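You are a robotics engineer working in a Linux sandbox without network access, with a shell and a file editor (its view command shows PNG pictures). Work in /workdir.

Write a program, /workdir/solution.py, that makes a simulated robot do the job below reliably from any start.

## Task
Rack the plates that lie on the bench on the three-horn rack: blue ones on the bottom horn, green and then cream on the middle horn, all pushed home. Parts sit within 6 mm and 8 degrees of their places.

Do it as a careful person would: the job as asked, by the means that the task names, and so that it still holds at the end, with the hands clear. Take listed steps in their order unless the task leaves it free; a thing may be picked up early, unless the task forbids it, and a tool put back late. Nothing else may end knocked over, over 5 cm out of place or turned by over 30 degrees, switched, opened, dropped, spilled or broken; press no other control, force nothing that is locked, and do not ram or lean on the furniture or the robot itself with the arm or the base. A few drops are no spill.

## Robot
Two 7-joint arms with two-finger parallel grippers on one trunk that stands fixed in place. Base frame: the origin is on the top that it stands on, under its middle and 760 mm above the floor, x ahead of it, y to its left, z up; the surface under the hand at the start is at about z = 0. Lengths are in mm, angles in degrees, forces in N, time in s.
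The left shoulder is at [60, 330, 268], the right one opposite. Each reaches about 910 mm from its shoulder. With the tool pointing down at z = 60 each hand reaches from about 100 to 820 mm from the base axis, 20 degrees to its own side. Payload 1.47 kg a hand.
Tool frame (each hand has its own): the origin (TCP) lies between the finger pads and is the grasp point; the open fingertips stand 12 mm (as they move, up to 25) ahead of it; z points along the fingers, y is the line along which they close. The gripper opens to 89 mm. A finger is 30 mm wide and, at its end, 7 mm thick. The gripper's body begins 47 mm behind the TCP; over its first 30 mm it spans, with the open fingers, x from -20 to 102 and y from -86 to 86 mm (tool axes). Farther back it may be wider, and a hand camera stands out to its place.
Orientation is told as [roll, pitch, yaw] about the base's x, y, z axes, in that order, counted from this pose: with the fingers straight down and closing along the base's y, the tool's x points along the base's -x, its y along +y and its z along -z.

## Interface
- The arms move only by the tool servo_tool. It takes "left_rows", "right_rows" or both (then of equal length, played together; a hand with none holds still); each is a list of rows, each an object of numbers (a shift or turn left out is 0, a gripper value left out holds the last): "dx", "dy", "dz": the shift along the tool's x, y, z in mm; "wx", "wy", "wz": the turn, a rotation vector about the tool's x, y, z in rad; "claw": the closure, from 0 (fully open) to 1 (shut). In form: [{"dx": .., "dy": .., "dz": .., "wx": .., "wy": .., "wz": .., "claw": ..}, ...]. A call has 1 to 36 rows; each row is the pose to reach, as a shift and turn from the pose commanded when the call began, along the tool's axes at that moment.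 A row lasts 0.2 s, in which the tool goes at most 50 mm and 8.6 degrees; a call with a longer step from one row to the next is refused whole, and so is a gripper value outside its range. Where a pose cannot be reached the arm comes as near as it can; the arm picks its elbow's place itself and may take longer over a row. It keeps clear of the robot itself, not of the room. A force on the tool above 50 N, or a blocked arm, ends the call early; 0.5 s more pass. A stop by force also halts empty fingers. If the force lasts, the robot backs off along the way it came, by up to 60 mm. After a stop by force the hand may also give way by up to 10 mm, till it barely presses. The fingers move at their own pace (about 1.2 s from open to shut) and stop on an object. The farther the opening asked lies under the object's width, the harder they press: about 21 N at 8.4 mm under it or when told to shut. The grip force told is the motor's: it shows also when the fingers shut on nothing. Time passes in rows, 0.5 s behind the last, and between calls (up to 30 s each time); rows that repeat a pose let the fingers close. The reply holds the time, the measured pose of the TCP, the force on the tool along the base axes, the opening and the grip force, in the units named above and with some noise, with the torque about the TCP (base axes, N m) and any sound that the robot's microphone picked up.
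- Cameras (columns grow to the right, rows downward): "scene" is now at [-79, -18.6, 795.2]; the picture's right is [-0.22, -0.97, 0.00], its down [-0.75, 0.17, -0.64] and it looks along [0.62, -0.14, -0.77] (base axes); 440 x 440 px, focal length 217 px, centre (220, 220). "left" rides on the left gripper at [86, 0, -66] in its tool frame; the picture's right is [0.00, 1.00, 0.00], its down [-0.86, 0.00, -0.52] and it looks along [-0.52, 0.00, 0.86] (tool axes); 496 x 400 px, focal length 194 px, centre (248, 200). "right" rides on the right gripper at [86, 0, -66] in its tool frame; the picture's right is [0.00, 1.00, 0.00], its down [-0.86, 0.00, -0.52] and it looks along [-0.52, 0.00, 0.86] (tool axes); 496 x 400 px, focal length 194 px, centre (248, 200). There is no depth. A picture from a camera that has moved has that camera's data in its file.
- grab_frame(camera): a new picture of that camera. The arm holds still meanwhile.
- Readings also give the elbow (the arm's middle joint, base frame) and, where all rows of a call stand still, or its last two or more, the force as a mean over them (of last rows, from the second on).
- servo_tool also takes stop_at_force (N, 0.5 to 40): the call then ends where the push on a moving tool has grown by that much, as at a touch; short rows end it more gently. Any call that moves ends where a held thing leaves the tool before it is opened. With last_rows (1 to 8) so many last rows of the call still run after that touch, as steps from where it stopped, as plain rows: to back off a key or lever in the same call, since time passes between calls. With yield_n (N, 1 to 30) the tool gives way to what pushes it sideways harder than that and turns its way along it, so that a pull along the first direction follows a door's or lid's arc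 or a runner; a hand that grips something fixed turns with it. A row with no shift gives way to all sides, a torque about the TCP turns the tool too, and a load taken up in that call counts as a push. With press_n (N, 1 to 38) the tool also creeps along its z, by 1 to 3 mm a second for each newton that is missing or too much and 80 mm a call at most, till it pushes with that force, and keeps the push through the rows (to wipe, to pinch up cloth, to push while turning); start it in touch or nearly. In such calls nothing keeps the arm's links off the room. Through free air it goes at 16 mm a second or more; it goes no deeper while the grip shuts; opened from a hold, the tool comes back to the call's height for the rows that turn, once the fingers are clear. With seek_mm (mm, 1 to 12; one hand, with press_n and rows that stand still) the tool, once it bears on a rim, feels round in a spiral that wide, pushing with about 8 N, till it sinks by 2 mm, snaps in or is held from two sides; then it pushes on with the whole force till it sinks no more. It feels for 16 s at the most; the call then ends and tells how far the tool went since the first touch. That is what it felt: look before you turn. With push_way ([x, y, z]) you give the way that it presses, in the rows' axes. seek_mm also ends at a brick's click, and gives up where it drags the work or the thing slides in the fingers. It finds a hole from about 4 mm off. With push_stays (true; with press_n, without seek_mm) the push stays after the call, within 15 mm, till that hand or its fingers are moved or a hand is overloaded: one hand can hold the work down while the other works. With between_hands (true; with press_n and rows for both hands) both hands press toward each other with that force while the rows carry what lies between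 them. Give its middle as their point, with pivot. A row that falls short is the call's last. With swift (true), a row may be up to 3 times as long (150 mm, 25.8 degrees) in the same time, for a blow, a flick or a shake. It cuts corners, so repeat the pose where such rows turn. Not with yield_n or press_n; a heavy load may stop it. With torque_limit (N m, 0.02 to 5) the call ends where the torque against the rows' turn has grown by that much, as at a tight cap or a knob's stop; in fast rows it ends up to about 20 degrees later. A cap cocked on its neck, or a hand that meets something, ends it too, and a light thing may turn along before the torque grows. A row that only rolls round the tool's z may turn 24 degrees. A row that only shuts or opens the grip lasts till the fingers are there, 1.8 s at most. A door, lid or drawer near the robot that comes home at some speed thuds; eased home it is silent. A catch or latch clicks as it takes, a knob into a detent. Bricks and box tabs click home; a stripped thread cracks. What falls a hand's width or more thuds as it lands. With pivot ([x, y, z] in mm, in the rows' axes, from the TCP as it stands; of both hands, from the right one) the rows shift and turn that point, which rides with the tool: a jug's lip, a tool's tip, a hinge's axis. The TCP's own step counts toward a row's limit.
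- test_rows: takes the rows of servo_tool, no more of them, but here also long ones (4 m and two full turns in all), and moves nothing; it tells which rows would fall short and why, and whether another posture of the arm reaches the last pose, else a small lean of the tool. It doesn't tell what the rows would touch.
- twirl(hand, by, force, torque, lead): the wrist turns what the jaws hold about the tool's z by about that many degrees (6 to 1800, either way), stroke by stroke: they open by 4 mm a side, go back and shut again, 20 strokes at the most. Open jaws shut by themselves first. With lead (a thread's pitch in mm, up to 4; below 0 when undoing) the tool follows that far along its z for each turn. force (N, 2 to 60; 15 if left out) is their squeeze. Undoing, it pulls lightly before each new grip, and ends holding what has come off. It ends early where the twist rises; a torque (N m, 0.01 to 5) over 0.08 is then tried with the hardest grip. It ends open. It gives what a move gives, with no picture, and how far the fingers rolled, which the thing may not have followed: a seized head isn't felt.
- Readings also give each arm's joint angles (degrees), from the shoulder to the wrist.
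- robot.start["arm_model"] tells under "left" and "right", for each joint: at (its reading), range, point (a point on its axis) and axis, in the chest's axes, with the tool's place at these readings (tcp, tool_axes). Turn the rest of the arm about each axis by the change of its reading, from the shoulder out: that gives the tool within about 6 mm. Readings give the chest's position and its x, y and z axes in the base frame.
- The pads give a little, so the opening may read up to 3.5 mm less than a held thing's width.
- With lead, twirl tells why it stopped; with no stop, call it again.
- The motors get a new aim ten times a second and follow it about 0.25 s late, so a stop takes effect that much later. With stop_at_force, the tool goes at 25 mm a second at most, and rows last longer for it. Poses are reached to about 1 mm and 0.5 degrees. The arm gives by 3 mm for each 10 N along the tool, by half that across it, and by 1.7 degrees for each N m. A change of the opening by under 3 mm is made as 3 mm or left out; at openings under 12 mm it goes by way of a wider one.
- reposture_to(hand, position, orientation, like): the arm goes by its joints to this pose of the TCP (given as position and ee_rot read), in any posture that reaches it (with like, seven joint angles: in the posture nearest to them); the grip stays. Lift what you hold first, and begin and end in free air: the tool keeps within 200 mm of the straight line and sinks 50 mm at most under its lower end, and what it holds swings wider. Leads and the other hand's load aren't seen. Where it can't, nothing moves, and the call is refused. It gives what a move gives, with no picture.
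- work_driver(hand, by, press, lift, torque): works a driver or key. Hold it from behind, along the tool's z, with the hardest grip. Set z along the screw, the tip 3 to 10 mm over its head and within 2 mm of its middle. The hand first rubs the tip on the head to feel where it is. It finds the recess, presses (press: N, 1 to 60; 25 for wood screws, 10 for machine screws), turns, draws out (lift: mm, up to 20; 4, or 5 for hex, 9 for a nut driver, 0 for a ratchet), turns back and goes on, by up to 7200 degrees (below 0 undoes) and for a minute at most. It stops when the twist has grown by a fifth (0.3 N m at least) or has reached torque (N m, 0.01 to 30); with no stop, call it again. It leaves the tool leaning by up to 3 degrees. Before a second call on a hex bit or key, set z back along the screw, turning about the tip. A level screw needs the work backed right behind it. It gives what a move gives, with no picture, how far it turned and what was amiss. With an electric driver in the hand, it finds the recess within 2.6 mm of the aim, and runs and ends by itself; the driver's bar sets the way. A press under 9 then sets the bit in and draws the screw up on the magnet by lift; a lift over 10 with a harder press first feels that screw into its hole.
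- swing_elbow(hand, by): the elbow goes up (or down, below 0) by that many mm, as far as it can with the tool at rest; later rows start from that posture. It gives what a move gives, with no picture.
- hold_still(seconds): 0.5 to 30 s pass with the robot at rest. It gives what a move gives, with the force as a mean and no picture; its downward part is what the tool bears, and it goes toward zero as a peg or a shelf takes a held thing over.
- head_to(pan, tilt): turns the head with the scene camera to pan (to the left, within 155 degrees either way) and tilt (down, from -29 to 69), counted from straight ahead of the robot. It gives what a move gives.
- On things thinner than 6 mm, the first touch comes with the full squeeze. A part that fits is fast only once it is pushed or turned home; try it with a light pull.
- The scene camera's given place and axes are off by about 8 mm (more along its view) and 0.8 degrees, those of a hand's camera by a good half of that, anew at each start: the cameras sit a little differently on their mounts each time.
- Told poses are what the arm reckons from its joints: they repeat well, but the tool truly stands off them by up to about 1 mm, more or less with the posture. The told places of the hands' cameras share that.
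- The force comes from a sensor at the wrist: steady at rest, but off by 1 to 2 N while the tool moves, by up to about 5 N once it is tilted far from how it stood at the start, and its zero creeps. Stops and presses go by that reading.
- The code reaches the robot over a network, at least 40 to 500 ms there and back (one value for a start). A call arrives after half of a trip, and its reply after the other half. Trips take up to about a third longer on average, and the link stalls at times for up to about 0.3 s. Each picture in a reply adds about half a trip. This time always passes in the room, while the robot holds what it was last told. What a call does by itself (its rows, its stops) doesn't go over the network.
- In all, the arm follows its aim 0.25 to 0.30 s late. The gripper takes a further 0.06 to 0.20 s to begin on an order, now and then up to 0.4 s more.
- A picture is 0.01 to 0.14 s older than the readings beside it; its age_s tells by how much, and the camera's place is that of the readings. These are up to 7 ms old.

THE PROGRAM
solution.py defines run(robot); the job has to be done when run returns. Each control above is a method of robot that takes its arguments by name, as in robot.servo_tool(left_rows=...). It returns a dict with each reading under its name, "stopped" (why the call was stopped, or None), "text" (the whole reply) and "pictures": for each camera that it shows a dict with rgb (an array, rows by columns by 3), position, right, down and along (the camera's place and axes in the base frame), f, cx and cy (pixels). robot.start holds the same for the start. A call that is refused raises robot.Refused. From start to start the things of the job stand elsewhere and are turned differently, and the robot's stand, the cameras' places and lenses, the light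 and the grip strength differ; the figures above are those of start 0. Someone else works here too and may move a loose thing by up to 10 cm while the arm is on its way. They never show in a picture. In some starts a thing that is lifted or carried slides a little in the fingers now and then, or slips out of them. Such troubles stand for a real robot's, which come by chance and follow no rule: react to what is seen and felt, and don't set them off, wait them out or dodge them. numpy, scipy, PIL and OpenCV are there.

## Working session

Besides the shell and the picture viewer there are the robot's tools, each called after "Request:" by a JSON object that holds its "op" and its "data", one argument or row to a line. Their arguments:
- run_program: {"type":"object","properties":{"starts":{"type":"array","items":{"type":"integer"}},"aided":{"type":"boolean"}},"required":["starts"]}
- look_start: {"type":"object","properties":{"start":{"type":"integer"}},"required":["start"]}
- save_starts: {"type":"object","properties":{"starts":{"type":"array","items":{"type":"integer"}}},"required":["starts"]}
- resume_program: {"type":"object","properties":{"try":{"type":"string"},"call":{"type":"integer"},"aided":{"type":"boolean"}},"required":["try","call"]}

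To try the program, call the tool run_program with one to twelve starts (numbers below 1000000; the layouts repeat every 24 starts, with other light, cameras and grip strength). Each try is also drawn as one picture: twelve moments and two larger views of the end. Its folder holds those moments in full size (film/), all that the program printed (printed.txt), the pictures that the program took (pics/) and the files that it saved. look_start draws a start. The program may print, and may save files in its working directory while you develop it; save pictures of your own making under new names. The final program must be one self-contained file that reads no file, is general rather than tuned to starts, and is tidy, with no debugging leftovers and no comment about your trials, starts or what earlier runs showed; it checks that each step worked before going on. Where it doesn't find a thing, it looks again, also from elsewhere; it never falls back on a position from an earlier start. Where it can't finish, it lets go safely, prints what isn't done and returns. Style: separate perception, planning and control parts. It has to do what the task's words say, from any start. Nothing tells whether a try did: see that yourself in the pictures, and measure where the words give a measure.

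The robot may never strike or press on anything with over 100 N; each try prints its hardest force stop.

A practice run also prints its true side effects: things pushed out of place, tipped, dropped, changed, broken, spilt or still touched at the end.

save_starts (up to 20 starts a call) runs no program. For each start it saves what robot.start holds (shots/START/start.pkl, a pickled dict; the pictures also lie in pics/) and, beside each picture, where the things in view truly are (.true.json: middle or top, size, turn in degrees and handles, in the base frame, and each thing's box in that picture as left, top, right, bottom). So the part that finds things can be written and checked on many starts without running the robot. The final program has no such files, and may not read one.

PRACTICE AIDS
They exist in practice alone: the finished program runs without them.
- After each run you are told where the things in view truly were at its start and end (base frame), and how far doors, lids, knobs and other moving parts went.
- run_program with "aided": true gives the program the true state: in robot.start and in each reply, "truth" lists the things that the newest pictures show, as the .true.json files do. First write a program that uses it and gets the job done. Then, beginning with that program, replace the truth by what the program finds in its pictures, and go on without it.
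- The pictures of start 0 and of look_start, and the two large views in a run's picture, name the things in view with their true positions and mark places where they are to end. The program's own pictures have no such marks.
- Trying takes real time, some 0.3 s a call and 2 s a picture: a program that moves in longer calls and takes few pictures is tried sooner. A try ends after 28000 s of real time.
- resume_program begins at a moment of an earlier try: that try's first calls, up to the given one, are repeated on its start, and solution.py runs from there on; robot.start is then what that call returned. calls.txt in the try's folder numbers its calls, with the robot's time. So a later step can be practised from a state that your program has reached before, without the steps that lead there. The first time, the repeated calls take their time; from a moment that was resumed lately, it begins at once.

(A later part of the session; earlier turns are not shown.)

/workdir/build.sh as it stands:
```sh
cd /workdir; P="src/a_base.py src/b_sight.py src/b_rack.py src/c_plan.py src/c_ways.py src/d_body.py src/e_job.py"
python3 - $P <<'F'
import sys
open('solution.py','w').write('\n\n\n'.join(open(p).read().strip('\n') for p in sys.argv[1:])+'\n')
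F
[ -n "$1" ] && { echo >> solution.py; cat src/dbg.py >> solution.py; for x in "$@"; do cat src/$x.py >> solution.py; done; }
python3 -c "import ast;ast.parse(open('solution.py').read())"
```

```bash
cd /workdir && cat src/b_sight.py src/b_rack.py
```

```text
# ======================================================================================
# Perception: plates, the rack and the cameras' mounts, from pictures
# ======================================================================================

RAW_MOUNT = np.array([8.0, 8.0, 10.0, 0.8, 0.8, 0.8])           # how far off a camera may sit, in mm and degrees
CALIBRATED_MOUNT = np.array([0.5, 0.5, 0.5, 0.3, 0.3, 0.3])


class View:
    """A picture and where it was taken. mount is the camera's error: a shift and a turn in its own axes."""

    def __init__(self, picture, mount, above_fingers=True):
        axes = np.column_stack([picture[key] for key in ("right", "down", "along")])
        self.told = Pose(np.array(picture["position"], float), Rotation.from_matrix(axes).as_matrix())
        self.mount, self.f = mount, picture["f"]
        self.middle = np.array([picture["cx"], picture["cy"]]) - 0.5
        self.rgb = np.asarray(picture["rgb"], np.float32)
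        self.size = np.array(self.rgb.shape[1::-1])
        self.free_rows = self.middle[1] + 0.09 * self.f if above_fingers else self.size[1]

    def remounted(self, mount):
        view = copy(self)
        view.mount = mount
        return view

    def eye(self, mount=None):
        mount = self.mount if mount is None else mount
        return Pose(self.told.point(mount[:3]), self.told.R @ Rotation.from_rotvec(np.radians(mount[3:])).as_matrix())

    def project(self, points, mount=None):
        eye = self.eye(mount)
        local = (points - eye.p) @ eye.R
        return self.middle + self.f * local[..., :2] / np.maximum(local[..., 2:], 1e-3)

    def shows(self, pixels, border=1.0):
        return ((pixels >= border) & (pixels <= [self.size[0] - 1 - border, self.free_rows - 1 - border])).all(axis=-1)

    def colours(self, pixels):
        where = np.moveaxis(pixels[..., ::-1], -1, 0)
        return np.stack([map_coordinates(self.rgb[..., c], where, order=1, mode="nearest") for c in range(3)], axis=-1)


@dataclass
class Trace:
    """Points on a thing's outline and the edges found for them in a view."""
    view: View
    points: np.ndarray
    edges: np.ndarray
    outward: np.ndarray
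    sought: int             # points in view
    share: float            # of the whole outline that was found

    @classmethod
    def follow(cls, view, points, normals, reach, strength, least):
        """Takes the strongest edge within reach pixels of each point; strength rates changes of colour."""
        pixels = view.project(points)
        seen = view.shows(pixels, reach / 2)
        pixels, points = pixels[seen], points[seen]
        outward = unit(view.project(points + 0.1 * normals[seen]) - pixels)
        steps = np.arange(-reach - 2, reach + 2.1, 0.5)
        colours = view.colours(pixels[:, None] + steps[:, None] * outward[:, None])
        profile = strength(2 * gaussian_filter1d(colours, 1.6, axis=1, order=1))[:, 3:-3]
        peak = np.clip(profile.argmax(axis=1), 1, profile.shape[1] - 2)
        before, top, after = (profile[np.arange(len(peak)), peak + k] for k in (-1, 0, 1))
        found = (top > least) & (top > np.maximum(before, after))
        offset = steps[3:-3][peak] + 0.25 * (after - before) / np.maximum(2 * top - before - after, 1e-6)
        edges = pixels + offset[:, None] * outward
        return cls(view, points[found], edges[found], outward[found], len(found), found.sum() / max(1, len(seen)))

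    def misses(self, shift=0.0, mount=None):
        """How far the edges lie outside the outline, in pixels, with the thing shifted so."""
        return np.einsum("na,na->n", self.edges - self.view.project(self.points + shift, mount), self.outward)


def robust_fit(misses, guess, noise=0.5):
    return least_squares(misses, guess, loss="cauchy", f_scale=noise, x_scale="jac", max_nfev=40).x


def likeness(kind, colours, bench):
    """From 0 to 1: how much these colours look like that kind of plate beside a bench of this colour."""
    red, green, blue = np.moveaxis(np.log((colours + 8) / (bench + 8)), -1, 0)
    leafy = green - (red + blue) / 2
    tests = {"blue": [(blue - red - 0.28) / 0.16, (0.16 - leafy) / 0.1],
             "green": [(leafy - 0.2) / 0.12],
             "cream": [(red - blue - 0.17) / 0.12, (green - 0.5) / 0.3, (0.22 - leafy) / 0.08]}[kind.name]
    return np.clip(0.5 + np.min(tests, axis=0), 0, 1)


def trace_plate(view, plate, reach):
    points, normals = plate.disc.outline(view.eye().p)
    return Trace.follow(view, points, normals, reach, lambda change: -change @ plate.kind.tint, 3.0)


def fit_plate(view, plate, leeway):
    """The plate where its outline fits the picture, or None where it does not."""
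    for reach in (10, 6, 4, 3):
        trace = trace_plate(view, plate, reach)
        if trace.share < 0.3:
            return None
        shift = robust_fit(lambda v: np.r_[trace.misses(v), np.full(20, (plate.lift + v[2]) / leeway / 4)], np.zeros(3),
                           reach / 6)
        plate = Plate(plate.kind, plate.xy + shift[:2], plate.lift + shift[2])
    return plate if trace.share * np.mean(np.abs(trace.misses(shift)) < 1.2) > 0.38 else None


def find_plates(view, leeway=2.0):
    """The plates that lie flat on the bench in this view; leeway is how far off the camera's height may be."""
    cell = 4.0
    x, y = np.meshgrid(np.arange(-100, 950, cell), np.arange(-1100, 700, cell), indexing="ij")
    pixels = view.project(np.stack([x, y, np.full_like(x, 15.0)], axis=-1))
    seen = view.shows(pixels)
    if seen.sum() < 1000:
        return []
    colours = view.colours(pixels)
    darker = colours[seen][colours[seen].sum(axis=1) < np.percentile(colours[seen].sum(axis=1), 60)]
    bench = np.median(darker, axis=0)
    radii = cell * np.hypot(*np.mgrid[-30:31, -30:31])
    plates = []
    for kind in KINDS:
        like = likeness(kind, colours, bench) * seen

        def mean_over(inner, outer):
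            kernel = ((radii >= inner) & (radii < outer)).astype(float)
            shown, alike = (cv2.filter2D(a, -1, kernel / kernel.sum(), borderType=cv2.BORDER_CONSTANT)
                            for a in (seen.astype(float), like))
            return alike / np.maximum(shown, 0.6)

        score = (mean_over(HOLE_RADIUS + 6, kind.radius - 3) - 0.8 * mean_over(kind.radius + 6, kind.radius + 20)
                 - 0.3 * mean_over(0, HOLE_RADIUS - 6))
        while score.max() > 0.35:
            at = np.unravel_index(score.argmax(), score.shape)
            score[np.hypot(x - x[at], y - y[at]) < 1.5 * kind.radius] = 0
            plates.append(fit_plate(view, Plate(kind, np.array([x[at], y[at]])), leeway))
    return [plate for plate in plates if plate]


def calibrate(views, leeway):
    """The mount of a hand's camera that makes the plates agree between its views."""
    plates, sightings = [], []
    for view in views:
        for plate in find_plates(view, leeway):
            same = [k for k, known in enumerate(plates) if known.is_near(plate, 50)]
            if not same:
                plates.append(plate)
            sightings.append((same[0] if same else len(plates) - 1, plate, view))
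    if len(sightings) - len(plates) < 5:
        raise Setback("too few plates are in view to calibrate the camera")
    kinds = [KINDS.index(plate.kind) for plate in plates]
    traces = [(k, np.r_[plates[k].xy - plate.xy, -plate.lift], trace_plate(view, plate, 3)) for k, plate, view in sightings]

    def misses(v):
        mount, swell, shifts = v[:6], v[6:9], np.c_[v[9:].reshape(-1, 2), np.zeros(len(plates))]
        return np.concatenate([trace.misses(apart + shifts[k], mount) - swell[kinds[k]] for k, apart, trace in traces]
                              + [mount / 20, swell / 5])

    guess = np.r_[views[0].mount, np.zeros(3 + 2 * len(plates))]
    return robust_fit(misses, least_squares(misses, guess, loss="soft_l1", x_scale="jac", max_nfev=10).x)[:6]


def rack_traces(view, rack, reach):
    """The edges found for the post, the three horns and the yellow and grey plates that the rack already bears."""
    eye, top, bottom = view.eye().p, rack.horns["top"], rack.horns["bottom"]
    middle = rack.frame.point(Rack.POST_TOP * [1, 1, 0.5])
    girth = Rack.POST_WIDTH / 2 * np.abs(unit((eye - middle) * [1, 1, 0]) @ rack.frame.R).sum() - 1.0
    parts = [(Disc(middle, Z, girth, Rack.POST_TOP[2], 1.0), 30, darker),
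             (top.load(120.5, 156.5, 87.5), 120, lambda change: change @ (-0.5, -0.5, 1.0)),
             (bottom.load(130.5, 156.5, 115.0), 60, lambda change: np.abs(darker(change)))]
    parts += [(horn.disc, 50, darker) for horn in rack.horns.values()]
    traces = []
    for part, count, strength in parts:
        points, normals = part.outline(eye, count)
        rays = points[:, None] + np.arange(0, 250, 6)[:, None] * unit(eye - points)[:, None]
        free = np.min([other.distance(rays).min(axis=1) for other, _, _ in parts if other is not part], axis=0) > 2
        traces.append(Trace.follow(view, points[free], normals[free], reach, strength, 8.0))
    return traces


def darker(change):
    """Rates the change of colour out of a dark thing."""
    return change.mean(axis=-1)


def spot_rack(view):
    """Roughly where the rack stands: its post's dark top shows against the wall, with yellow beside it."""
    origins = np.stack(np.meshgrid(np.arange(150, 651, 6.0), np.arange(-850, -350, 12.0), np.arange(-24, 25, 6.0)),
                       axis=-1).reshape(-1, 3)
    tops = origins + Rack.POST_TOP
    ahead = unit((tops - view.eye().p) * [1, 1, 0])
    left = np.cross(Z, ahead)
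    girth = Rack.POST_WIDTH / 2 * np.abs(ahead).sum(axis=1, keepdims=True)

    def seen(points):
        pixels = view.project(np.array(points))
        return view.colours(pixels) * view.shows(pixels)[..., None]

    def contrast(points, outward):
        outside, inside = (seen(np.array(points) + side * outward).mean(axis=(0, 2)) + 5 for side in (7, -7))
        return (outside - inside) / (outside + inside)

    sides = [contrast([tops + side * girth * left - drop * Z for drop in (12, 25, 38)], side * left) for side in (1, -1)]
    cap = contrast([tops + 25 * ahead + share * girth * left for share in (-0.6, 0, 0.6)], Z)
    rim = [Rack([0, 0]).horns["top"].at(138) + 80 * turn(X, angle) @ Z for angle in range(0, 360, 20)]
    red, green, blue = np.moveaxis(seen([origins + point for point in rim]) + 5, -1, 0)
    yellow = np.mean((green > 2 * blue) & (red > 0.9 * green) & (red < 1.5 * green) & (red > 60), axis=0)
    score = np.min(sides + [cap], axis=0) + 0.3 * np.sqrt(yellow) - (origins[:, 2] / 100) ** 2
    return Rack(origins[score.argmax(), :2]) if score.max() > 0.4 else None


def fit_rack(views, rack, reaches, mount_leeway):
    """The rack where its outlines fit these views of one camera, and the share of the edges that agree with it."""
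    mount = views[0].mount
    for reach in reaches:
        traces = [trace for view in views for trace in rack_traces(view.remounted(mount), rack, reach)]

        def misses(v):
            shift, twist = np.r_[v[:2], 0], np.radians(v[2]) * Z
            return np.concatenate([trace.misses(shift + np.cross(twist, trace.points - rack.frame.p), v[3:])
                                   for trace in traces])

        def doubts(v):
            return np.r_[(rack.yaw + v[2]) / 5, (v[3:] - views[0].mount) / mount_leeway]

        v = robust_fit(lambda v: np.r_[misses(v), np.tile(doubts(v) / 5, 25)], np.r_[np.zeros(3), mount], reach / 5)
        agreement = np.sum(np.abs(misses(v)) < 1.0) / max(50, sum(trace.sought for trace in traces))
        rack, mount = Rack(rack.frame.p[:2] + v[:2], rack.yaw + v[2]), v[3:]
    return rack, agreement


def find_rack(views):
    """The rack, to within about 15 mm, from views of a camera that is not calibrated; None if it does not show."""
    rough = spot_rack(views[0])
    if rough is None:
        return None
    ahead = unit((rough.frame.point(Rack.POST_TOP) - views[0].eye().p) * [1, 1, 0])
    fits = [fit_rack(views, Rack(rough.frame.p[:2] + farther * ahead[:2]), (8, 5, 3, 2), RAW_MOUNT)
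            for farther in (-40, 0, 40)]
    return max(fits, key=lambda fit: fit[1])[0]


def fit_held_plate(view, kind, centre, normal):
    """The middle of a plate that the camera sees edge-on between its fingers, and the share of its outline that fits."""
    for reach in (24, 12, 6, 3, 2):
        points, normals = Disc(centre, normal, kind.radius, kind.thickness).outline(view.eye().p, 240)
        strength = (lambda change: -change @ kind.hue) if reach > 4 else (lambda change: np.linalg.norm(change, axis=-1))
        trace = Trace.follow(view, points, normals, reach, strength, 4.0)

        def misses(v):
            return trace.misses(v[:3] + np.cross(np.radians(v[3:]), trace.points - centre))

        v = robust_fit(lambda v: np.r_[misses(v), v[:3] / 100, v[3:] / 2], np.zeros(6), reach / 6)
        agreement = np.sum(np.abs(misses(v)) < 1.0) / max(50, trace.sought)
        centre, normal = centre + v[:3], Rotation.from_rotvec(np.radians(v[3:])).apply(normal)
    return centre, agreement


def find_held_plate(view, kind, centre, normal):
    """Where the pinched plate's middle is, which may have slid down from there; None if it does not show."""
    centre, agreement = max((fit_held_plate(view, kind, centre - slid * Z, normal) for slid in (0, 10, 20)),
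                            key=lambda fit: fit[1])
    return centre if agreement > 0.5 else None


def find_stack_face(view, kind, horn):
    """How far behind the horn's tip the face of its outermost plate is; None if that does not show near its seat."""
    depth = horn.seat
    for reach in (14, 7, 3, 2):
        points, normals = horn.load(depth, depth + kind.thickness, kind.radius).outline(view.eye().p, 240)
        front = normals @ horn.axis > 0.2
        trace = Trace.follow(view, points[front], normals[front], reach, lambda change: -change @ kind.hue, 2.0)
        deeper, = robust_fit(lambda v: np.r_[trace.misses(-v * horn.axis), v / 100], np.zeros(1), reach / 6)
        depth += deeper
    agreement = np.sum(np.abs(trace.misses(-deeper * horn.axis)) < 1.5) / max(30, trace.sought)
    return depth if agreement > 0.25 else None
```

```bash
cd /workdir && cat src/c_plan.py src/c_ways.py
```

```text
# ======================================================================================
# Planning: arm postures and free ways
# ======================================================================================


class Arm:
    """Kinematics of one arm and a hull of balls round it. Works on many postures at once."""

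    def __init__(self, start, hand):
        model = start["arm_model"][hand]
        chest = Pose(np.array(start["chest position"]), np.array(start["chest axes"]).T)
        self.at = np.array(model["at"])
        self.low, self.high = np.array(model["range"]).T
        self.points = np.array([chest.point(p) for p in model["point"]])
        self.axes = unit(np.array(model["axis"]) @ chest.R.T)
        self.tool = Pose(chest.point(model["tcp"]), chest.R @ np.array(model["tool_axes"]).T)
        self.cross = np.array([np.cross(np.eye(3), axis) for axis in self.axes])
        self.shoulder = self.points[0]
        self.link_balls = self._link_balls(1 if hand == "left" else -1)

    def _link_balls(self, side):
        """Rows of (link, x, y, z, radius). The links bend out along the joints' axes; the arms mirror each other."""
        shoulder, elbow, wrist, flange = self.points[[1, 3, 5, 6]]
        upper, z = unit(self.points[2] - shoulder), self.tool.R[:, 2]
        fore = self.axes[4] * np.sign(self.axes[4] @ (wrist - elbow))
        bend = wrist - 268 * fore
        a2, a4, a6 = side * self.axes[[1, 3, 5]]
        balls = [(1, shoulder - 70 * a2, 62), (1, shoulder + 110 * upper - 70 * a2, 62),
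                 (1, shoulder + 120 * upper, 58), (1, shoulder + 190 * upper, 54),
                 (2, (shoulder + 230 * upper + elbow) / 2, 54), (2, elbow - 15 * a4, 58), (2, elbow + 35 * a4, 54),
                 (3, elbow + 78 * a4, 58), (3, (elbow + bend) / 2 + 80 * a4, 52), (3, bend + 75 * a4, 58),
                 (3, bend + 30 * a4, 54), (3, bend - 8 * a4, 56), (3, wrist - 215 * fore, 50),
                 (3, wrist - 165 * fore, 48), (4, wrist - 120 * fore + 15 * a6, 48),
                 (4, wrist - 65 * fore + 55 * a6, 42), (4, wrist + 48 * a6, 48), (5, wrist - 12 * a6, 50),
                 (5, flange - 100 * z, 50), (5, flange - 50 * z, 47), (5, flange, 45)]
        return np.array([[link, *centre, radius] for link, centre, radius in balls])

    @staticmethod
    def hand_balls(opening):
        """Rows of (x, y, z, radius) in the tool frame: body, camera, knuckles and, the last four, fingers."""
        side = opening / 2
        pairs = [(20, -85, 38), (side * 0.6 + 38, -58, 22), (side + 10, -28, 18),
                 (side + 3, fingertip(opening) - 13, 15)]
        return np.array([(0, 0, -120, 44), (45, 0, -78, 28), (84, 0, -66, 26)]
                        + [(0, sign * y, z, radius) for y, z, radius in pairs for sign in (-1, 1)], float)

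    def _links(self, q):
        """Each link's turn and shift from its place in the model."""
        angle = np.radians(np.atleast_2d(q) - self.at)[:, :, None, None]
        own = np.eye(3) + np.sin(angle) * self.cross + (1 - np.cos(angle)) * (self.cross @ self.cross)
        own_shift = self.points - np.einsum("njab,jb->nja", own, self.points)
        R, t = own.copy(), own_shift.copy()
        for j in range(1, 7):
            t[:, j] = t[:, j - 1] + np.einsum("nab,nb->na", R[:, j - 1], own_shift[:, j])
            R[:, j] = R[:, j - 1] @ own[:, j]
        return R, t

    def pose(self, q):
        R, t = self._links(q)
        return Pose(R[0, 6] @ self.tool.p + t[0, 6], R[0, 6] @ self.tool.R)

    def balls(self, q, hand):
        """Middles, radii and links of the arm's balls and of the given balls in the tool frame."""
        R, t = self._links(q)
        link = np.r_[self.link_balls[:, 0], np.full(len(hand), 6)].astype(int)
        centres = np.vstack([self.link_balls[:, 1:4], self.tool.p + hand[:, :3] @ self.tool.R.T])
        radii = np.r_[self.link_balls[:, 4], hand[:, 3]]
        return np.einsum("nmab,mb->nma", R[:, link], centres) + t[:, link], radii, link

    def step(self, q, goal):
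        """The least joint motion toward the goal; also the error before it and the Jacobian."""
        R, t = self._links(q)
        tcp = R[:, 6] @ self.tool.p + t[:, 6]
        axes = np.einsum("njab,jb->nja", R, self.axes)
        arms = tcp[:, None] - np.einsum("njab,jb->nja", R, self.points) - t
        J = np.concatenate([np.cross(axes, arms) / 300, axes], axis=2).transpose(0, 2, 1)
        twist = Rotation.from_matrix(goal.R @ (R[:, 6] @ self.tool.R).transpose(0, 2, 1)).as_rotvec()
        error = np.c_[(goal.p - tcp) / 300, twist]
        Jt = J.transpose(0, 2, 1)
        change = (Jt @ np.linalg.solve(J @ Jt + 1e-3 * np.eye(6), error[:, :, None]))[:, :, 0]
        change /= np.maximum(1, np.abs(change).max(axis=1, keepdims=True) / 0.35)
        return np.clip(q + np.degrees(change), self.low, self.high), np.linalg.norm(error, axis=1), J

    def postures(self, goal, seeds):
        """The different postures for this pose that the seeds lead to."""
        q = seeds
        for _ in range(40):
            q, error, _ = self.step(q, goal)
        q = q[error < 1e-3]
        return q[np.unique(np.round(q / 7), axis=0, return_index=True)[1]]

    def follow(self, q, poses):
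        """The postures through which the servo takes the arm, and how much ease each start leaves.

        Ease is the least room to a joint's limit or a singular posture, in about degrees."""
        trail, ease = [], np.full(len(q), np.inf)
        for pose in poses:
            for _ in range(3):
                q, error, J = self.step(q, pose)
            room = np.minimum(q - self.low, self.high - q).min(axis=1)
            nimble = 150 * np.linalg.svd(J, compute_uv=False)[:, -1]
            ease = np.minimum(ease, np.where(error < 4e-3, np.minimum(room, nimble), -1))
            trail.append(q)
        return np.stack(trail, axis=1), ease


class Room:
    """What the arms must keep clear of; spare is how far off the rack's place may be."""

    FIXTURES = (((-90, -40, 0), (45, 40, 860)),                 # the head's mast
                ((-900, 440, 0), (900, 1200, 170)),             # the ends of the bench, where other things stand
                ((-900, -1200, 0), (100, -490, 220)),
                ((-900, -1200, 0), (560, -800, 40)))
    RACK_BOXES = (((-246, -39, 0), (-169, 39, 770)), ((-295, -92, 0), (-125, 92, 20)),      # post and foot
                  ((-32, 173, 120), (-22, 267, 234)),                                       # the sign and its bracket
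                  ((-200, 208, 155), (-25, 224, 190)), ((-205, 0, 155), (-185, 224, 190)))

    def __init__(self, rack=None, spare=0.0):
        base = Pose(np.zeros(3), np.eye(3))
        self.solids = [Box(base, np.array(low), np.array(high)) for low, high in self.FIXTURES]
        if rack is None:
            return
        self.solids += [Box(rack.frame, np.array(low) - spare, np.array(high) + spare) for low, high in self.RACK_BOXES]
        for name, horn in rack.horns.items():
            for depth, radius in zip((0, horn.seat, Rack.SEAT[name]), (Horn.RADIUS, *Rack.LOAD[name])):
                self.solids.append(horn.load(depth - spare, Horn.LENGTH, radius + spare))

    def distance(self, points):
        return np.min([solid.distance(points) for solid in self.solids], axis=0)


class Planner:
    """Plans for one arm while the other stands still."""

    PLATE_TOPS = 20.0
    MARGIN = 14.0
    EASE = 14.0

    def __init__(self, arm, room, other, other_q, opening, rng, hand_margin):
        self.arm, self.room, self.rng, self.hand_margin = arm, room, rng, hand_margin
        self.hand = Arm.hand_balls(opening)
        centres, radii, _ = other.balls(other_q, Arm.hand_balls(FULL_OPENING))
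        columns = [a.shoulder - Z * drop for a in (arm, other) for drop in (0, 70, 140, 210)]
        self.fixed = np.vstack([centres[0], columns]), np.r_[radii, [60] * len(columns)]

    def _gaps(self, q):
        """For each posture, each ball's distance to the room, the other arm and the arm itself."""
        centres, radii, link = self.arm.balls(q, self.hand)
        gaps = np.minimum(self.room.distance(centres), centres[..., 2] - self.PLATE_TOPS)
        inner, fore = link <= 2, link == 3
        for chosen, others, other_radii in ((link >= 3, *self.fixed),
                                            (inner, self.fixed[0][:-8], self.fixed[1][:-8]),
                                            (link >= 5, centres[:, None, inner], radii[inner]),
                                            (link == 6, centres[:, None, fore], radii[fore] - 10)):
            apart = np.linalg.norm(centres[:, chosen, None] - others, axis=-1) - other_radii
            gaps[:, chosen] = np.minimum(gaps[:, chosen], apart.min(axis=2))
        return gaps - radii

    def clearance(self, q):
        return self._gaps(q).min(axis=1)

    def rate(self, q, way, slack=0.0):
        """For each posture, the cost of following the way from it by the servo; infinite where it can't."""
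        trail, ease = self.arm.follow(q, [way[0]] + sweep(way, 35, 9))
        gaps = self._gaps(trail.reshape(-1, 7)).reshape(*trail.shape[:2], -1).min(axis=1)
        links, hand = gaps[:, :-len(self.hand)].min(axis=1), gaps[:, -len(self.hand):-4].min(axis=1)
        twisted = np.maximum(0, np.abs(trail[..., [2, 4]]).max(axis=1) - [35, 70]) @ [0.4, 0.1]
        cost = 0.06 * np.maximum(0, 55 - links) ** 2 + np.maximum(0, 30 - hand) + 2 * np.maximum(0, 30 - ease) + twisted
        room = np.min([links - self.MARGIN, hand - self.hand_margin, ease - self.EASE], axis=0)
        return np.where(room > -slack, cost, np.inf)

    def postures_for(self, way, now, tries=80):
        """Postures at the way's first pose from which the servo can follow it: (cost, posture), best first."""
        toward = way[0].p - self.arm.shoulder
        upright = np.array([bearing_of(toward), 0, 0, 90, 0, 60, 0])
        seeds = np.vstack([now, upright + self.rng.uniform(-1, 1, (tries, 7)) * [50, 40, 70, 50, 150, 70, 170]])
        q = self.arm.postures(way[0], np.clip(seeds, self.arm.low, self.arm.high))
        if len(q):
            q = q[(self.clearance(q) > self.MARGIN) & (np.abs(q[:, 2]) < 100) & (q[:, 5] > 0)]
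        if not len(q):
            return []
        cost = self.rate(q, way) + np.linalg.norm((q - now) * [1, 1, 1, 1, 0.7, 0.7, 0.4], axis=1) / 8
        return [(cost[i], q[i]) for i in np.argsort(cost) if np.isfinite(cost[i])]

    def choose(self, ways, now):
        """The handiest of these ways and the postures that lead to its start, or None."""
        options = [(cost, k, q) for k, way in enumerate(ways) for cost, q in self.postures_for(way, now)[:2]]
        for margin in (2 * self.MARGIN, self.MARGIN / 2):
            for _, k, q in sorted(options, key=lambda option: option[0])[:4]:
                path = self.route(now, q, margin)
                if path is not None:
                    return ways[k], path
        return None

    def route(self, start, goal, margin):
        """Postures from start to goal between which the joints can move straight, or None."""
        ends = np.array([start, goal])
        at_ends = self._gaps(ends) - 2

        def free(a, b):
            """No ball comes nearer to anything than it is at the ends, and farther from these it keeps the margin.

            The first ball is left out, since the shoulder only turns on the spot."""
            q = np.linspace(a, b, int(np.abs(b - a).max() / 2.0) + 2)
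            from_ends = np.abs(q[:, None] - ends).max(axis=2)[..., None]
            wanted = (at_ends + 0.4 * np.maximum(0, from_ends - 5)).min(axis=1)
            return bool((self._gaps(q) > np.minimum(wanted, margin))[:, 1:].all())

        if free(start, goal):
            return [start, goal]
        path = self._connect(start, goal, free)
        if path is None:
            return None
        for _ in range(3):
            path = [q for a, b in zip(path, path[1:]) for q in (a, (a + b) / 2)] + [goal]
            short, at = [start], 0
            while at < len(path) - 1:
                at = next((k for k in range(len(path) - 1, at + 1, -1) if free(path[at], path[k])), at + 1)
                short.append(path[at])
            path = short
        return path

    def _connect(self, start, goal, free):
        """Grows a tree of postures from either end until the two meet."""
        trees = [([start], [None]), ([goal], [None])]
        low = np.maximum(np.minimum(start, goal) - 70, self.arm.low + 8)
        high = np.minimum(np.maximum(start, goal) + 70, self.arm.high - 8)

        def grow(tree, target):
            nodes, parents = tree
            near = int(np.argmin(np.linalg.norm(np.array(nodes) - target, axis=1)))
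            reach = np.linalg.norm(target - nodes[near])
            new = nodes[near] + (target - nodes[near]) * min(1.0, 35 / max(reach, 1e-6))
            if not free(nodes[near], new):
                return False
            nodes.append(new)
            parents.append(near)
            return True

        def branch(tree):
            at, path = len(tree[0]) - 1, []
            while at is not None:
                path.append(tree[0][at])
                at = tree[1][at]
            return path

        for attempt in range(1500):
            mine, other = trees[attempt % 2], trees[1 - attempt % 2]
            if grow(mine, self.rng.uniform(low, high)):
                while grow(other, mine[0][-1]):
                    if np.allclose(other[0][-1], mine[0][-1]):
                        return branch(trees[0])[::-1] + branch(trees[1])[1:]
        return None


# ======================================================================================
# Planning: the tool's ways
# ======================================================================================

HANDOVER = np.array([440.0, -80.0, 220.0])      # the plate's middle; its faces look left and right
HOVER = 130.0
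FERRY_HEIGHT = 45.0
PUSH_OPENING = 62.0
PUSH_POINT = np.array([-15.0, 0.0, fingertip(PUSH_OPENING)])      # between the fingertips' leading corners
PUSH_SLANT = {"bottom": (52, 37), "middle": (58, 58)}      # at the tip and at the post; clear of sign and horns
STANDOFF = 45.0                                 # from the horn's tip to a held plate, while that is measured


def from_above(x, y, z, bearing, lean=0.0):
    """The tool pointing down with its camera toward the bearing, and leaning that way."""
    out = level(bearing)
    return Pose(np.array([x, y, z], float), tool_axes(-Z + np.tan(np.radians(lean)) * out, np.cross(out, Z)))


LOOKOUT = {"left": from_above(510, 230, 420, 0, 13), "right": from_above(530, -440, 420, 0, 13)}
CALIBRATION_POSES = {
    "left": [from_above(560, 130, 200, 70), from_above(560, -60, 170, -10), from_above(560, -20, 260, -90),
             from_above(470, 60, 150, -140, -15)],
    "right": [from_above(600, -280, 200, 70), from_above(600, -400, 170, -10), from_above(600, -360, 260, -90),
              from_above(560, -200, 150, -140, -15)]}
SEARCH_POSES = {"left": [from_above(480, 220, 420, 90, 13), from_above(480, -40, 420, -90, 13)],
                "right": [from_above(520, -380, 420, 90, 13), from_above(600, -620, 420, -90, 13)]}


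def looking(eye, aim):
    """The pose that puts the camera there, with this direction a little above the fingers in its picture."""
    R = tool_axes(aim, np.cross(Z, aim)) @ turn(Y, 14)
    return Pose(eye - R @ CAMERA, R)


FAR_SIGHTINGS = [looking(np.array([520.0, 60.0, 680.0]), level(-115)), looking(np.array([330.0, 80.0, 700.0]), level(-100))]


def sighting(horn, bearing, height, glance, distance=215.0):
    """A pose that shows the horn's tip, given the camera's bearing off the horn, its height angle and side-glance."""
    out = turn(Z, bearing) @ turn(horn.left, -height) @ unit(horn.axis * [1, 1, 0])
    return looking(horn.at(15) + distance * out, turn(Z, glance) @ -out)


def top_sightings(rack):
    """Shows the yellow plates, from far enough off for a rack whose place is known only roughly."""
    return [sighting(rack.horns["top"], 55, -15, 15, 270)]


def horn_sightings(rack):
    middle, bottom = rack.horns["middle"], rack.horns["bottom"]
    return [sighting(middle, 85, 5, 0), sighting(middle, 60, -30, 10), sighting(middle, 30, 5, 25),
            sighting(bottom, 25, 15, 30), sighting(bottom, 55, 15, 5)]


def stack_sightings(kind, horn):
    angles = {"bottom": [(55, 15, 5), (25, 15, 30)], "middle": [(85, 5, 0), (30, 5, 25)]}
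    return [sighting(horn, *each) for each in angles[kind.horn]]


def ring_width(kind):
    return kind.radius - PAD_IN_HOLE


def ring_opening(kind):
    return min(FULL_OPENING, ring_width(kind) + 16)


def ring_grip(plate, bearing, flip):
    """One finger in the hole, the other on the rim at this bearing, their tips just over the bench."""
    out = level(bearing)
    middle = (plate.kind.radius + PAD_IN_HOLE) / 2
    return Pose(np.array([*plate.xy, fingertip(ring_width(plate.kind)) + 1.5]) + middle * out, tool_axes(-Z, flip * out))


def over(grip):
    """Where the camera sees the whole plate before the grip."""
    return grip.back(HOVER).moved(-30 * grip.R[:, 0])


def presenting(kind, flip):
    """The ring grip once the plate stands upright at the handover, held from below."""
    flat = Plate(kind, np.zeros(2))
    grip, upright = ring_grip(flat, 90, flip), turn(X, -90)
    return Pose(HANDOVER + upright @ (grip.p - flat.centre), upright @ grip.R)


def lifting_way(plate, bearing, flip):
    """Over the plate, grip, lift, carry it flat, stand it upright and draw back."""
    grip, upright = ring_grip(plate, bearing, flip), presenting(plate.kind, flip)
    flat = ring_grip(Plate(plate.kind, HANDOVER[:2] + [20, 40]), 90, flip).moved(80 * Z)
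    return [over(grip), grip, grip.moved(70 * Z), flat, upright, upright.back(90)]


def free_bearings(plate, others, room):
    """The bearings at which the outer finger has room beside the rim."""
    bearings = []
    for bearing in np.arange(0, 360, 30):
        out = level(bearing)
        finger = [plate.centre + (plate.kind.radius + a) * out + b * np.cross(Z, out)
                  for a in (6, 22) for b in (-15, 0, 15)]
        gaps = [np.linalg.norm((finger - other.centre)[:, :2], axis=1).min() - other.kind.radius for other in others]
        if min(gaps + [room.distance(np.array(finger)).min()]) > 5:
            bearings.append(bearing)
    return bearings


def pinch(kind, centre, normal):
    """The upright plate held by its faces near its top, with the hand leaning to its left."""
    left = unit(np.cross(Z, normal))
    up = np.cross(normal, left)
    return Pose(centre + kind.pinch * turn(normal, -5) @ up, tool_axes(-left - up, normal))


def pinched_middle(kind):
    """Where that pinch has the plate's middle, in the tool frame."""
    tool = pinch(kind, np.zeros(3), X)
    return -tool.p @ tool.R


def threading_depth(horn):
    return min(32.0, horn.seat - 38)


class Aim:
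    """A belief about where across a horn, to its left and up, a plate's hole passes over the tip."""

    PLAY = 1.5              # between the hole and the horn
    LIKELIEST = (0.0, -1.1)
    STEP = 0.25
    OFFSETS = np.stack(np.meshgrid(*[np.arange(-7, 7.1, STEP)] * 2), axis=-1)

    def __init__(self):
        self.prior = (1 + np.sum((self.OFFSETS - self.LIKELIEST) ** 2, axis=-1) / 3) ** -2.5
        self.belief = self.prior

    def best(self):
        chance = gaussian_filter(self.belief, 0.9 / self.STEP)
        return self.OFFSETS[np.unravel_index(chance.argmax(), chance.shape)]

    def learn(self, offset, passed):
        """Takes in how an attempt went. The next plate will sit a little differently in the fingers."""
        chance = 0.9 / (1 + np.exp((np.linalg.norm(self.OFFSETS - offset, axis=-1) - self.PLAY) / 0.3))
        self.belief = self.belief * (chance if passed else 1 - chance)
        if passed:
            self.belief = gaussian_filter(self.belief / self.belief.max(), 0.5 / self.STEP) + 0.05 * self.prior


def hanging_way(kind, horn):
    """Up to the presented plate, pinch, carry it round the sign, thread it on and draw back."""
    take, on = pinch(kind, HANDOVER, Y), pinch(kind, horn.at(threading_depth(horn)), horn.axis)
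    lane = horn.at(-125) + 200 * horn.left
    lane[2] = max(lane[2], HANDOVER[2])
    return [take.back(110), take, pinch(kind, lane, horn.axis), pinch(kind, horn.at(-90), horn.axis),
            pinch(kind, horn.at(-STANDOFF), horn.axis), on, on.back(80), on.back(80).moved(70 * horn.axis)]


def pushing(kind, horn, depth):
    """The fingers astride the horn with their tips at this depth, the hand coming from its upper left."""
    across = turn(horn.axis, -np.interp(depth, [5, 105], PUSH_SLANT[kind.horn])) @ horn.up
    R = tool_axes(-across - 0.35 * horn.axis, np.cross(horn.axis, across))
    return Pose(horn.at(depth) + 10 * across - R @ PUSH_POINT, R)


def pushing_way(kind, horn):
    """Before the horn, astride its tip, and on to where the plate is home."""
    return [pushing(kind, horn, depth) for depth in (-45, 5, horn.seat - kind.thickness)]


def crowding(plate, others, room, a, b):
    """How little room the plate and the hand over it have on straight tracks from a to b; 0 if enough."""
    points = a[..., None, :] + np.linspace(0, 1, 20)[:, None] * (b - a)[..., None, :]

    def off_room(z):
        return room.distance(np.concatenate([points, np.full_like(points[..., :1], z)], axis=-1))

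    gaps = [np.linalg.norm(points - other.xy, axis=-1) - other.kind.radius for other in others]
    gap = np.min(gaps + [off_room(10), off_room(70)], axis=0) - plate.kind.radius
    headroom = np.min([off_room(z) for z in (110, 170, 240, 380)], axis=0)
    return 0.1 * np.maximum(0, 20 - gap) + 0.3 * np.maximum(0, -gap) + np.maximum(0, 12 - 0.1 * headroom)


def ferrying_track(plate, others, room, shoulders):
    """Points over the bench, clear of the other plates if it can be, that lead to a free place that both hands reach."""
    def grid(xs, ys):
        return np.stack(np.meshgrid(xs, ys), axis=-1).reshape(-1, 2)

    def cost(a, b):
        return np.linalg.norm(b - a, axis=-1) * (1 + crowding(plate, others, room, a, b).mean(axis=-1))

    goals = grid(np.arange(440, 591, 25), np.arange(-160, 181, 30))
    reaches = np.linalg.norm(goals[:, None] - shoulders[:, :2], axis=2)
    goals = goals[(reaches < min(plate.kind.reach - 25, 640)).all(axis=1) & (np.linalg.norm(goals - plate.xy, axis=1) > 40)]
    bends = grid(np.arange(440, 701, 35), np.arange(-760, 241, 50))
    total = (cost(plate.xy, bends)[:, None] + cost(bends[:, None], goals[None])
             + 1000 * crowding(plate, others, room, goals, goals)[:, 0] + 0.5 * np.linalg.norm(goals - HANDOVER[:2], axis=1))
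    bend, goal = np.unravel_index(total.argmin(), total.shape)
    return [plate.xy, bends[bend], goals[goal]]


def wrist_side(xy, shoulder, rack):
    """Where the wrist likes to be beside this spot: toward the shoulder if it is far, away from the horns if near."""
    inward = shoulder - [*xy, shoulder[2]]
    far = np.clip((np.linalg.norm(inward) - 640) / 150, 0, 1)
    near_horns = np.clip((300 - np.linalg.norm(xy - rack.frame.p[:2])) / 120, 0, 1)
    return far * unit(inward) + near_horns * rack.frame.R @ [0.8, 0.6, 0]


def ferrying_way(kind, track, bearing, flip, shoulder, rack):
    """Over the plate, grip, carry it low along the track, set it down and rise."""
    bearings = np.unwrap([bearing_of(xy - shoulder[:2]) for xy in track], period=360)
    grips = [ring_grip(Plate(kind, xy), bearing + turned, flip) for xy, turned in zip(track, bearings - bearings[0])]
    hover = over(grips[0]).moved(45 * wrist_side(track[0], shoulder, rack))
    return [hover, grips[0].moved(32 * Z), grips[0], *(grip.moved(FERRY_HEIGHT * Z) for grip in grips),
            grips[-1], grips[-1].moved(90 * Z)]


def dragging_way(plate, others, room, shoulder, rack, swerve, lean, flip):
    """Over the plate, the shut fingers down into its hole, draw it to a handier spot and rise.

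    The fingers rise a little while they draw, since they would wedge the plate against the bench otherwise."""
    side = wrist_side(plate.xy, shoulder, rack)
    side = unit(side + 0.1 * level(bearing_of(shoulder[:2] - plate.xy)))
    swerves = np.arange(-swerve, swerve + 1, 15)
    goals = np.array([plate.xy + 70 * level(bearing)[:2] for bearing in bearing_of(side) + swerves])
    goal = goals[np.argmin(crowding(plate, others, room, plate.xy, goals).mean(axis=1) + np.abs(swerves) / 100)]
    R = tool_axes(-np.tan(np.radians(lean)) * side - Z, flip * side)
    hook = Pose(np.array([*plate.xy, 2.5 + 7 * abs(R[2, 1])]) - fingertip(0) * R[:, 2], R)
    drawn = hook.moved([*(goal - plate.xy), 5])
    return [over(hook), hook, drawn, drawn.back(70)]
```

```bash
cd /workdir && cat src/dbg.py ana.py endpics.py moved.py; ls runs | tail -15; du -sh runs; df -h /workdir | tail -1
```

```text
np.set_printoptions(precision=1,suppress=True,linewidth=220)
_F=open('calls.log','w')
def LOG(*a): LOG0(*a)
_print=print
def print(*a):
    LOG0(*a); _print(*a)
def LOG0(*a): _print(*a,file=_F,flush=True)
class Spy:
    """development only: logs each call"""
    def __init__(s,robot,quiet=False):
        s.r=robot; s.start=robot.start; s.Refused=robot.Refused; s.n=0; s.truth=robot.start.get('truth'); s.quiet=quiet
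    def __getattr__(s,name):
        f=getattr(s.r,name)
        def call(**kw):
            try: r=f(**kw)
            except s.Refused as e:
                LOG('  REFUSED',name,e); raise
            s.n+=1
            if r.get('truth'): s.truth=r['truth']
            hs=[h for h in('left','right') if kw.get('hand')==h or h+'_rows' in kw] or (['left','right'] if name=='hold_still' else [])
            opt={k:v for k,v in kw.items() if k in('stop_at_force','press_n','yield_n','camera')}
            if name=='hold_still': hs=['right']
            if not hs: LOG(f'  #{s.n} {name} {opt}')
            for k in hs:
                LOG(f"  #{s.n} {name[:5]}{len(kw.get(k+'_rows',[])) or ''} {k[0]} t{r['time_s']} p{r[k+'_position']} e{np.round(r[k+'_ee_rot'],1).tolist()} F{r[k+'_contact_force']} T{r[k+'_torque']} g{r[k+'_finger_gap']}/{r[k+'_grip_force']} q{np.round(r[k+'_joint angles']).astype(int).tolist()} {opt or ''} {'STOP '+r['stopped'][11:75] if r['stopped'] else ''}".replace(', ',','))
            extra=[l for l in r['text'].split('\n') if 'joints allow' not in l and l!='taken' and 'changed by as much as was asked' not in l and not l.startswith(('left_','right_','chest','head','time_s','truth'))]
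            if extra: LOG('     !',extra)
            return r
        return call
    def near(s,p):
        x=min(s.truth,key=lambda x:np.linalg.norm(np.array(x['centre'])-p)); LOG('   truth',x['name'][:8],x['centre'],'tilt',x['tilt'],'yaw',x['yaw']); return x
import sys,glob,re,pickle,numpy as np
np.set_printoptions(precision=1,suppress=True,linewidth=200)
for d in sorted(sum((glob.glob(f'runs/{p}*') for p in sys.argv[1:]),[])):
    L=open(d+'/calls.log').read().split('\n')
    print('==',d)
    racks=[l[8:].split('[(')[0] for l in L if l.startswith('@@ rack')]; print('  rack',racks[:3])
    sl=np.array([np.array(re.search(r'\[(.*)\]',l).group(1).split(),float) for l in L if l.startswith('@@ held')])
    if len(sl): print('  held',len(sl),'mean',sl.mean(0),'max',abs(sl).max(0))
    of=np.array([np.array(re.findall(r'\[(.*?)\]',l)[-1].split(),float) for l in L if l.startswith('@@ hover')])
    if len(of): print('  hover',len(of),'max',abs(of).max(0))
    print('  push',[re.sub(r'@@ push (.)\w+ aim ([\d.]+) reached \[ *([\d.]+) +([\d.-]+) *\]',r'\1 \2>\3/\4',l) for l in L if l.startswith('@@ push')])
    for i,l in enumerate(L):
        if l.startswith(('Start','Try','Not','Rack')) or 'REFUSED' in l or ('STOP' in l and "'stop_at_force': 10.0" not in l) or l.startswith('@@ FAULT') or l.startswith('     !'): print('  ',l[:230])
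    print('  aims',''.join('+' if 'True' in l else '-' for l in L if l.startswith('@@ aim')))
    print('  faces',[l[8:] for l in L if l.startswith('@@ face')])
import sys,glob,cv2,numpy as np
rows=[]
for d in sorted(sum((glob.glob(f'runs/{p}*') for p in sys.argv[1:]),[])):
    f=sorted(glob.glob(d+'/pics/*_right.png'),key=lambda s:int(s.split('/')[-1].split('_')[0]))[-2:]
    im=np.hstack([cv2.imread(x)[20:270,130:400] for x in f]); cv2.putText(im,d.split('start')[1],(4,18),0,.6,(0,255,255),2); rows.append(im)
while len(rows)%3: rows.append(rows[0]*0)
cv2.imwrite('/tmp/end.png',np.vstack([np.hstack(rows[i:i+3]) for i in range(0,len(rows),3)]))
import sys,glob,re,ast,numpy as np
from dev import truth
for d in sorted(sum((glob.glob(f'runs/{p}*') for p in sys.argv[1:]),[])):
    L=[ast.literal_eval(l[l.index('['):]) for l in open(d+'/calls.log') if l.startswith('@@ survey')]
    s=int(d.split('start')[1]); prev=[(n[0],*xy) for n,xy in truth(s)]; out=[]
    for i,cur in enumerate(L):
        near=lambda a,B:[b for b in B if a[0]==b[0] and np.hypot(a[1]-b[1],a[2]-b[2])<8]
        gone=[a for a in prev if not near(a,cur)]; new=[a for a in cur if not near(a,prev)]
        if len(gone)>1 or len(new)>len(gone) or (i==0 and gone): out.append((i,gone,new))
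        prev=cur
    print(d,len(L),out)
031_start117
031_start98
031_start99
032_start114
034_start104
037_start104
037_start112
037_start117
037_start120
037_start121
037_start122
037_start123
037_start124
037_start125
037_start126
1.6G	runs
/dev/vda        252G  3.2G   79G   4% /
```

```bash
cd /workdir && sh build.sh x_dev x_fault && wc -l solution.py
```

```text
1762 solution.py
```

Request:
{"op": "run_program", "data": {
  "starts": [1008,1002,1001,1000],
  "aided": true
}}

```text
start 1008: the program ran to its end; ended at 32 s after 22 calls; force stops 0; side effects: none; picture: runs/038_start1008/film.png
truly, at the start (base frame, mm): two-kilo weight plate middle [465.0, -37.0, 10.0], turned 87.0 degrees; two-kilo weight plate middle [475.0, -482.0, 10.0], turned 87.0 degrees; two-kilo weight plate middle [460.0, -251.0, 10.0], turned 90.0 degrees; one-kilo weight plate middle [478.0, 193.0, 8.0], turned 88.0 degrees; one-kilo weight plate middle [661.0, 170.0, 8.0], turned 87.0 degrees; one-kilo weight plate middle [705.0, -191.0, 8.0], turned 94.0 degrees; one-kilo weight plate middle [682.0, -543.0, 8.0], turned 99.0 degrees; half-kilo weight plate middle [468.0, -677.0, 6.0], turned 87.0 degrees; half-kilo weight plate middle [657.0, -22.0, 6.0], turned 91.0 degrees; half-kilo weight plate middle [680.0, -360.0, 6.0], turned 90.0 degrees; half-kilo weight plate middle [676.0, -754.0, 6.0], turned 107.0 degrees; one-and-a-half-kilo weight plate middle [248.0, -600.0, 601.0], turned 95.0 degrees; one-and-a-half-kilo weight plate middle [229.0, -600.0, 600.0], turned 92.0 degrees; five-kilo weight plate middle [233.0, -600.0, 145.0], turned 92.0 degrees
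truly, at the end (base frame, mm): two-kilo weight plate middle [465.0, -37.0, 10.0], turned 87.0 degrees; two-kilo weight plate middle [475.0, -482.0, 10.0], turned 87.0 degrees; two-kilo weight plate middle [460.0, -251.0, 10.0], turned 90.0 degrees; one-kilo weight plate middle [478.0, 193.0, 8.0], turned 88.0 degrees; one-kilo weight plate middle [661.0, 170.0, 8.0], turned 87.0 degrees; one-kilo weight plate middle [705.0, -191.0, 8.0], turned 94.0 degrees; one-kilo weight plate middle [682.0, -543.0, 8.0], turned 99.0 degrees; half-kilo weight plate middle [468.0, -677.0, 6.0], turned 87.0 degrees; half-kilo weight plate middle [657.0, -22.0, 6.0], turned 91.0 degrees; half-kilo weight plate middle [680.0, -360.0, 6.0], turned 90.0 degrees; half-kilo weight plate middle [676.0, -754.0, 6.0], turned 107.0 degrees; one-and-a-half-kilo weight plate middle [248.0, -600.0, 601.0], turned 95.0 degrees; one-and-a-half-kilo weight plate middle [229.0, -600.0, 600.0], turned 92.0 degrees; five-kilo weight plate middle [233.0, -600.0, 145.0], turned 92.0 degrees
plan 0
Trying again: the rack is not to be seen.
Trying again: the rack is not to be seen.
Racked 0 blue, 0 green, 0 cream.
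Not done: the rack is not to be seen.
Not done: no blue plate was racked.
Not done: no green plate was racked.
Not done: no cream plate was racked.

start 1002: the program ran to its end; ended at 1975 s after 987 calls; force stops 0; side effects: none; picture: runs/038_start1002/film.png
truly, at the start (base frame, mm): two-kilo weight plate middle [480.0, -47.0, 10.0], turned 89.0 degrees; two-kilo weight plate middle [479.0, -500.0, 10.0], turned 85.0 degrees; two-kilo weight plate middle [475.0, -272.0, 10.0], turned 81.0 degrees; one-kilo weight plate middle [482.0, 178.0, 8.0], turned 98.0 degrees; one-kilo weight plate middle [692.0, 161.0, 8.0], turned 88.0 degrees; one-kilo weight plate middle [691.0, -179.0, 8.0], turned 85.0 degrees; one-kilo weight plate middle [694.0, -538.0, 8.0], turned 85.0 degrees; half-kilo weight plate middle [498.0, -701.0, 6.0], turned 99.0 degrees; half-kilo weight plate middle [690.0, -5.0, 6.0], turned 90.0 degrees; half-kilo weight plate middle [674.0, -366.0, 6.0], turned 91.0 degrees; half-kilo weight plate middle [700.0, -717.0, 6.0], turned 81.0 degrees; five-kilo weight plate middle [233.0, -600.0, 145.0], turned 92.0 degrees
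truly, at the end (base frame, mm): two-kilo weight plate middle [256.0, -600.0, 146.0], turned 89.0 degrees; two-kilo weight plate middle [295.0, -600.0, 148.0], turned 90.0 degrees; two-kilo weight plate middle [276.0, -600.0, 147.0], turned 90.0 degrees; one-kilo weight plate middle [258.0, -600.0, 386.0], turned 86.0 degrees; one-kilo weight plate middle [274.0, -600.0, 387.0], turned 89.0 degrees; half-kilo weight plate middle [313.0, -600.0, 389.0], turned 91.0 degrees; half-kilo weight plate middle [300.0, -600.0, 388.0], turned 90.0 degrees; half-kilo weight plate middle [327.0, -600.0, 390.0], turned 91.0 degrees; one-and-a-half-kilo weight plate middle [248.0, -600.0, 601.0], turned 95.0 degrees; one-and-a-half-kilo weight plate middle [229.0, -600.0, 600.0], turned 92.0 degrees; five-kilo weight plate middle [233.0, -600.0, 145.0], turned 92.0 degrees
truly, parts that move: check scale tare button slides from 0 (shut) to 2 (open) mm: -0 at the start, -0 to -0 on the way, -0 at the end
plan 1
Starting over: the left hand does not hold the plate.
Starting over: the plate came down on something.
Starting over: the plate came down on something.
Starting over: the left hand does not hold the plate.
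Starting over: the left hand does not hold the plate.
Racked 3 blue, 4 green, 4 cream.

start 1001: the program ran to its end; ended at 27 s after 21 calls; force stops 0; side effects: none; picture: runs/038_start1001/film.png
truly, at the start (base frame, mm): two-kilo weight plate middle [468.0, -34.0, 10.0], turned 92.0 degrees; two-kilo weight plate middle [472.0, -485.0, 10.0], turned 97.0 degrees; two-kilo weight plate middle [463.0, -252.0, 10.0], turned 91.0 degrees; one-kilo weight plate middle [477.0, 201.0, 8.0], turned 80.0 degrees; one-kilo weight plate middle [693.0, 197.0, 8.0], turned 95.0 degrees; one-kilo weight plate middle [668.0, -169.0, 8.0], turned 91.0 degrees; one-kilo weight plate middle [676.0, -545.0, 8.0], turned 89.0 degrees; half-kilo weight plate middle [463.0, -686.0, 6.0], turned 102.0 degrees; half-kilo weight plate middle [661.0, 21.0, 6.0], turned 88.0 degrees; half-kilo weight plate middle [680.0, -353.0, 6.0], turned 88.0 degrees; half-kilo weight plate middle [675.0, -750.0, 6.0], turned 124.0 degrees
truly, at the end (base frame, mm): two-kilo weight plate middle [468.0, -34.0, 10.0], turned 92.0 degrees; two-kilo weight plate middle [472.0, -485.0, 10.0], turned 97.0 degrees; two-kilo weight plate middle [463.0, -252.0, 10.0], turned 91.0 degrees; one-kilo weight plate middle [477.0, 201.0, 8.0], turned 80.0 degrees; one-kilo weight plate middle [693.0, 197.0, 8.0], turned 95.0 degrees; one-kilo weight plate middle [668.0, -169.0, 8.0], turned 91.0 degrees; one-kilo weight plate middle [676.0, -545.0, 8.0], turned 89.0 degrees; half-kilo weight plate middle [463.0, -686.0, 6.0], turned 102.0 degrees; half-kilo weight plate middle [661.0, 21.0, 6.0], turned 88.0 degrees; half-kilo weight plate middle [680.0, -353.0, 6.0], turned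 88.0 degrees; half-kilo weight plate middle [675.0, -750.0, 6.0], turned 124.0 degrees; five-kilo weight plate middle [233.0, -600.0, 145.0], turned 92.0 degrees
plan 2
Trying again: the rack is not to be seen.
Trying again: the rack is not to be seen.
Racked 0 blue, 0 green, 0 cream.
Not done: the rack is not to be seen.
Not done: no blue plate was racked.
Not done: no green plate was racked.
Not done: no cream plate was racked.

start 1000: the program ran to its end; ended at 1969 s after 955 calls; force stops 0; side effects: none; picture: runs/038_start1000/film.png
truly, at the start (base frame, mm): two-kilo weight plate middle [410.0, -34.0, 10.0], turned 90.0 degrees; two-kilo weight plate middle [391.0, -495.0, 10.0], turned 92.0 degrees; two-kilo weight plate middle [410.0, -270.0, 10.0], turned 84.0 degrees; one-kilo weight plate middle [420.0, 201.0, 8.0], turned 91.0 degrees; one-kilo weight plate middle [608.0, 164.0, 8.0], turned 87.0 degrees; one-kilo weight plate middle [639.0, -190.0, 8.0], turned 94.0 degrees; one-kilo weight plate middle [611.0, -540.0, 8.0], turned 89.0 degrees; half-kilo weight plate middle [433.0, -710.0, 6.0], turned 89.0 degrees; half-kilo weight plate middle [654.0, -12.0, 6.0], turned 86.0 degrees; half-kilo weight plate middle [616.0, -364.0, 6.0], turned 84.0 degrees; half-kilo weight plate middle [639.0, -755.0, 6.0], turned 67.0 degrees; one-and-a-half-kilo weight plate middle [198.0, -600.0, 601.0], turned 95.0 degrees; one-and-a-half-kilo weight plate middle [180.0, -600.0, 600.0], turned 92.0 degrees; five-kilo weight plate middle [184.0, -600.0, 145.0], turned 92.0 degrees
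truly, at the end (base frame, mm): two-kilo weight plate middle [206.0, -600.0, 146.0], turned 87.0 degrees; two-kilo weight plate middle [244.0, -600.0, 148.0], turned 98.0 degrees; two-kilo weight plate middle [225.0, -600.0, 147.0], turned 88.0 degrees; half-kilo weight plate middle [277.0, -600.0, 390.0], turned 89.0 degrees; one-and-a-half-kilo weight plate middle [198.0, -600.0, 601.0], turned 95.0 degrees; one-and-a-half-kilo weight plate middle [180.0, -600.0, 600.0], turned 92.0 degrees
truly, parts that move: check scale tare button slides from 0 (shut) to 2 (open) mm: -0 at the start, -0 to -0 on the way, -0 at the end
plan 3
Starting over: the left hand does not hold the plate.
Starting over: the left hand does not hold the plate.
Starting over: the left hand does not hold the plate.
Racked 3 blue, 4 green, 4 cream.
```

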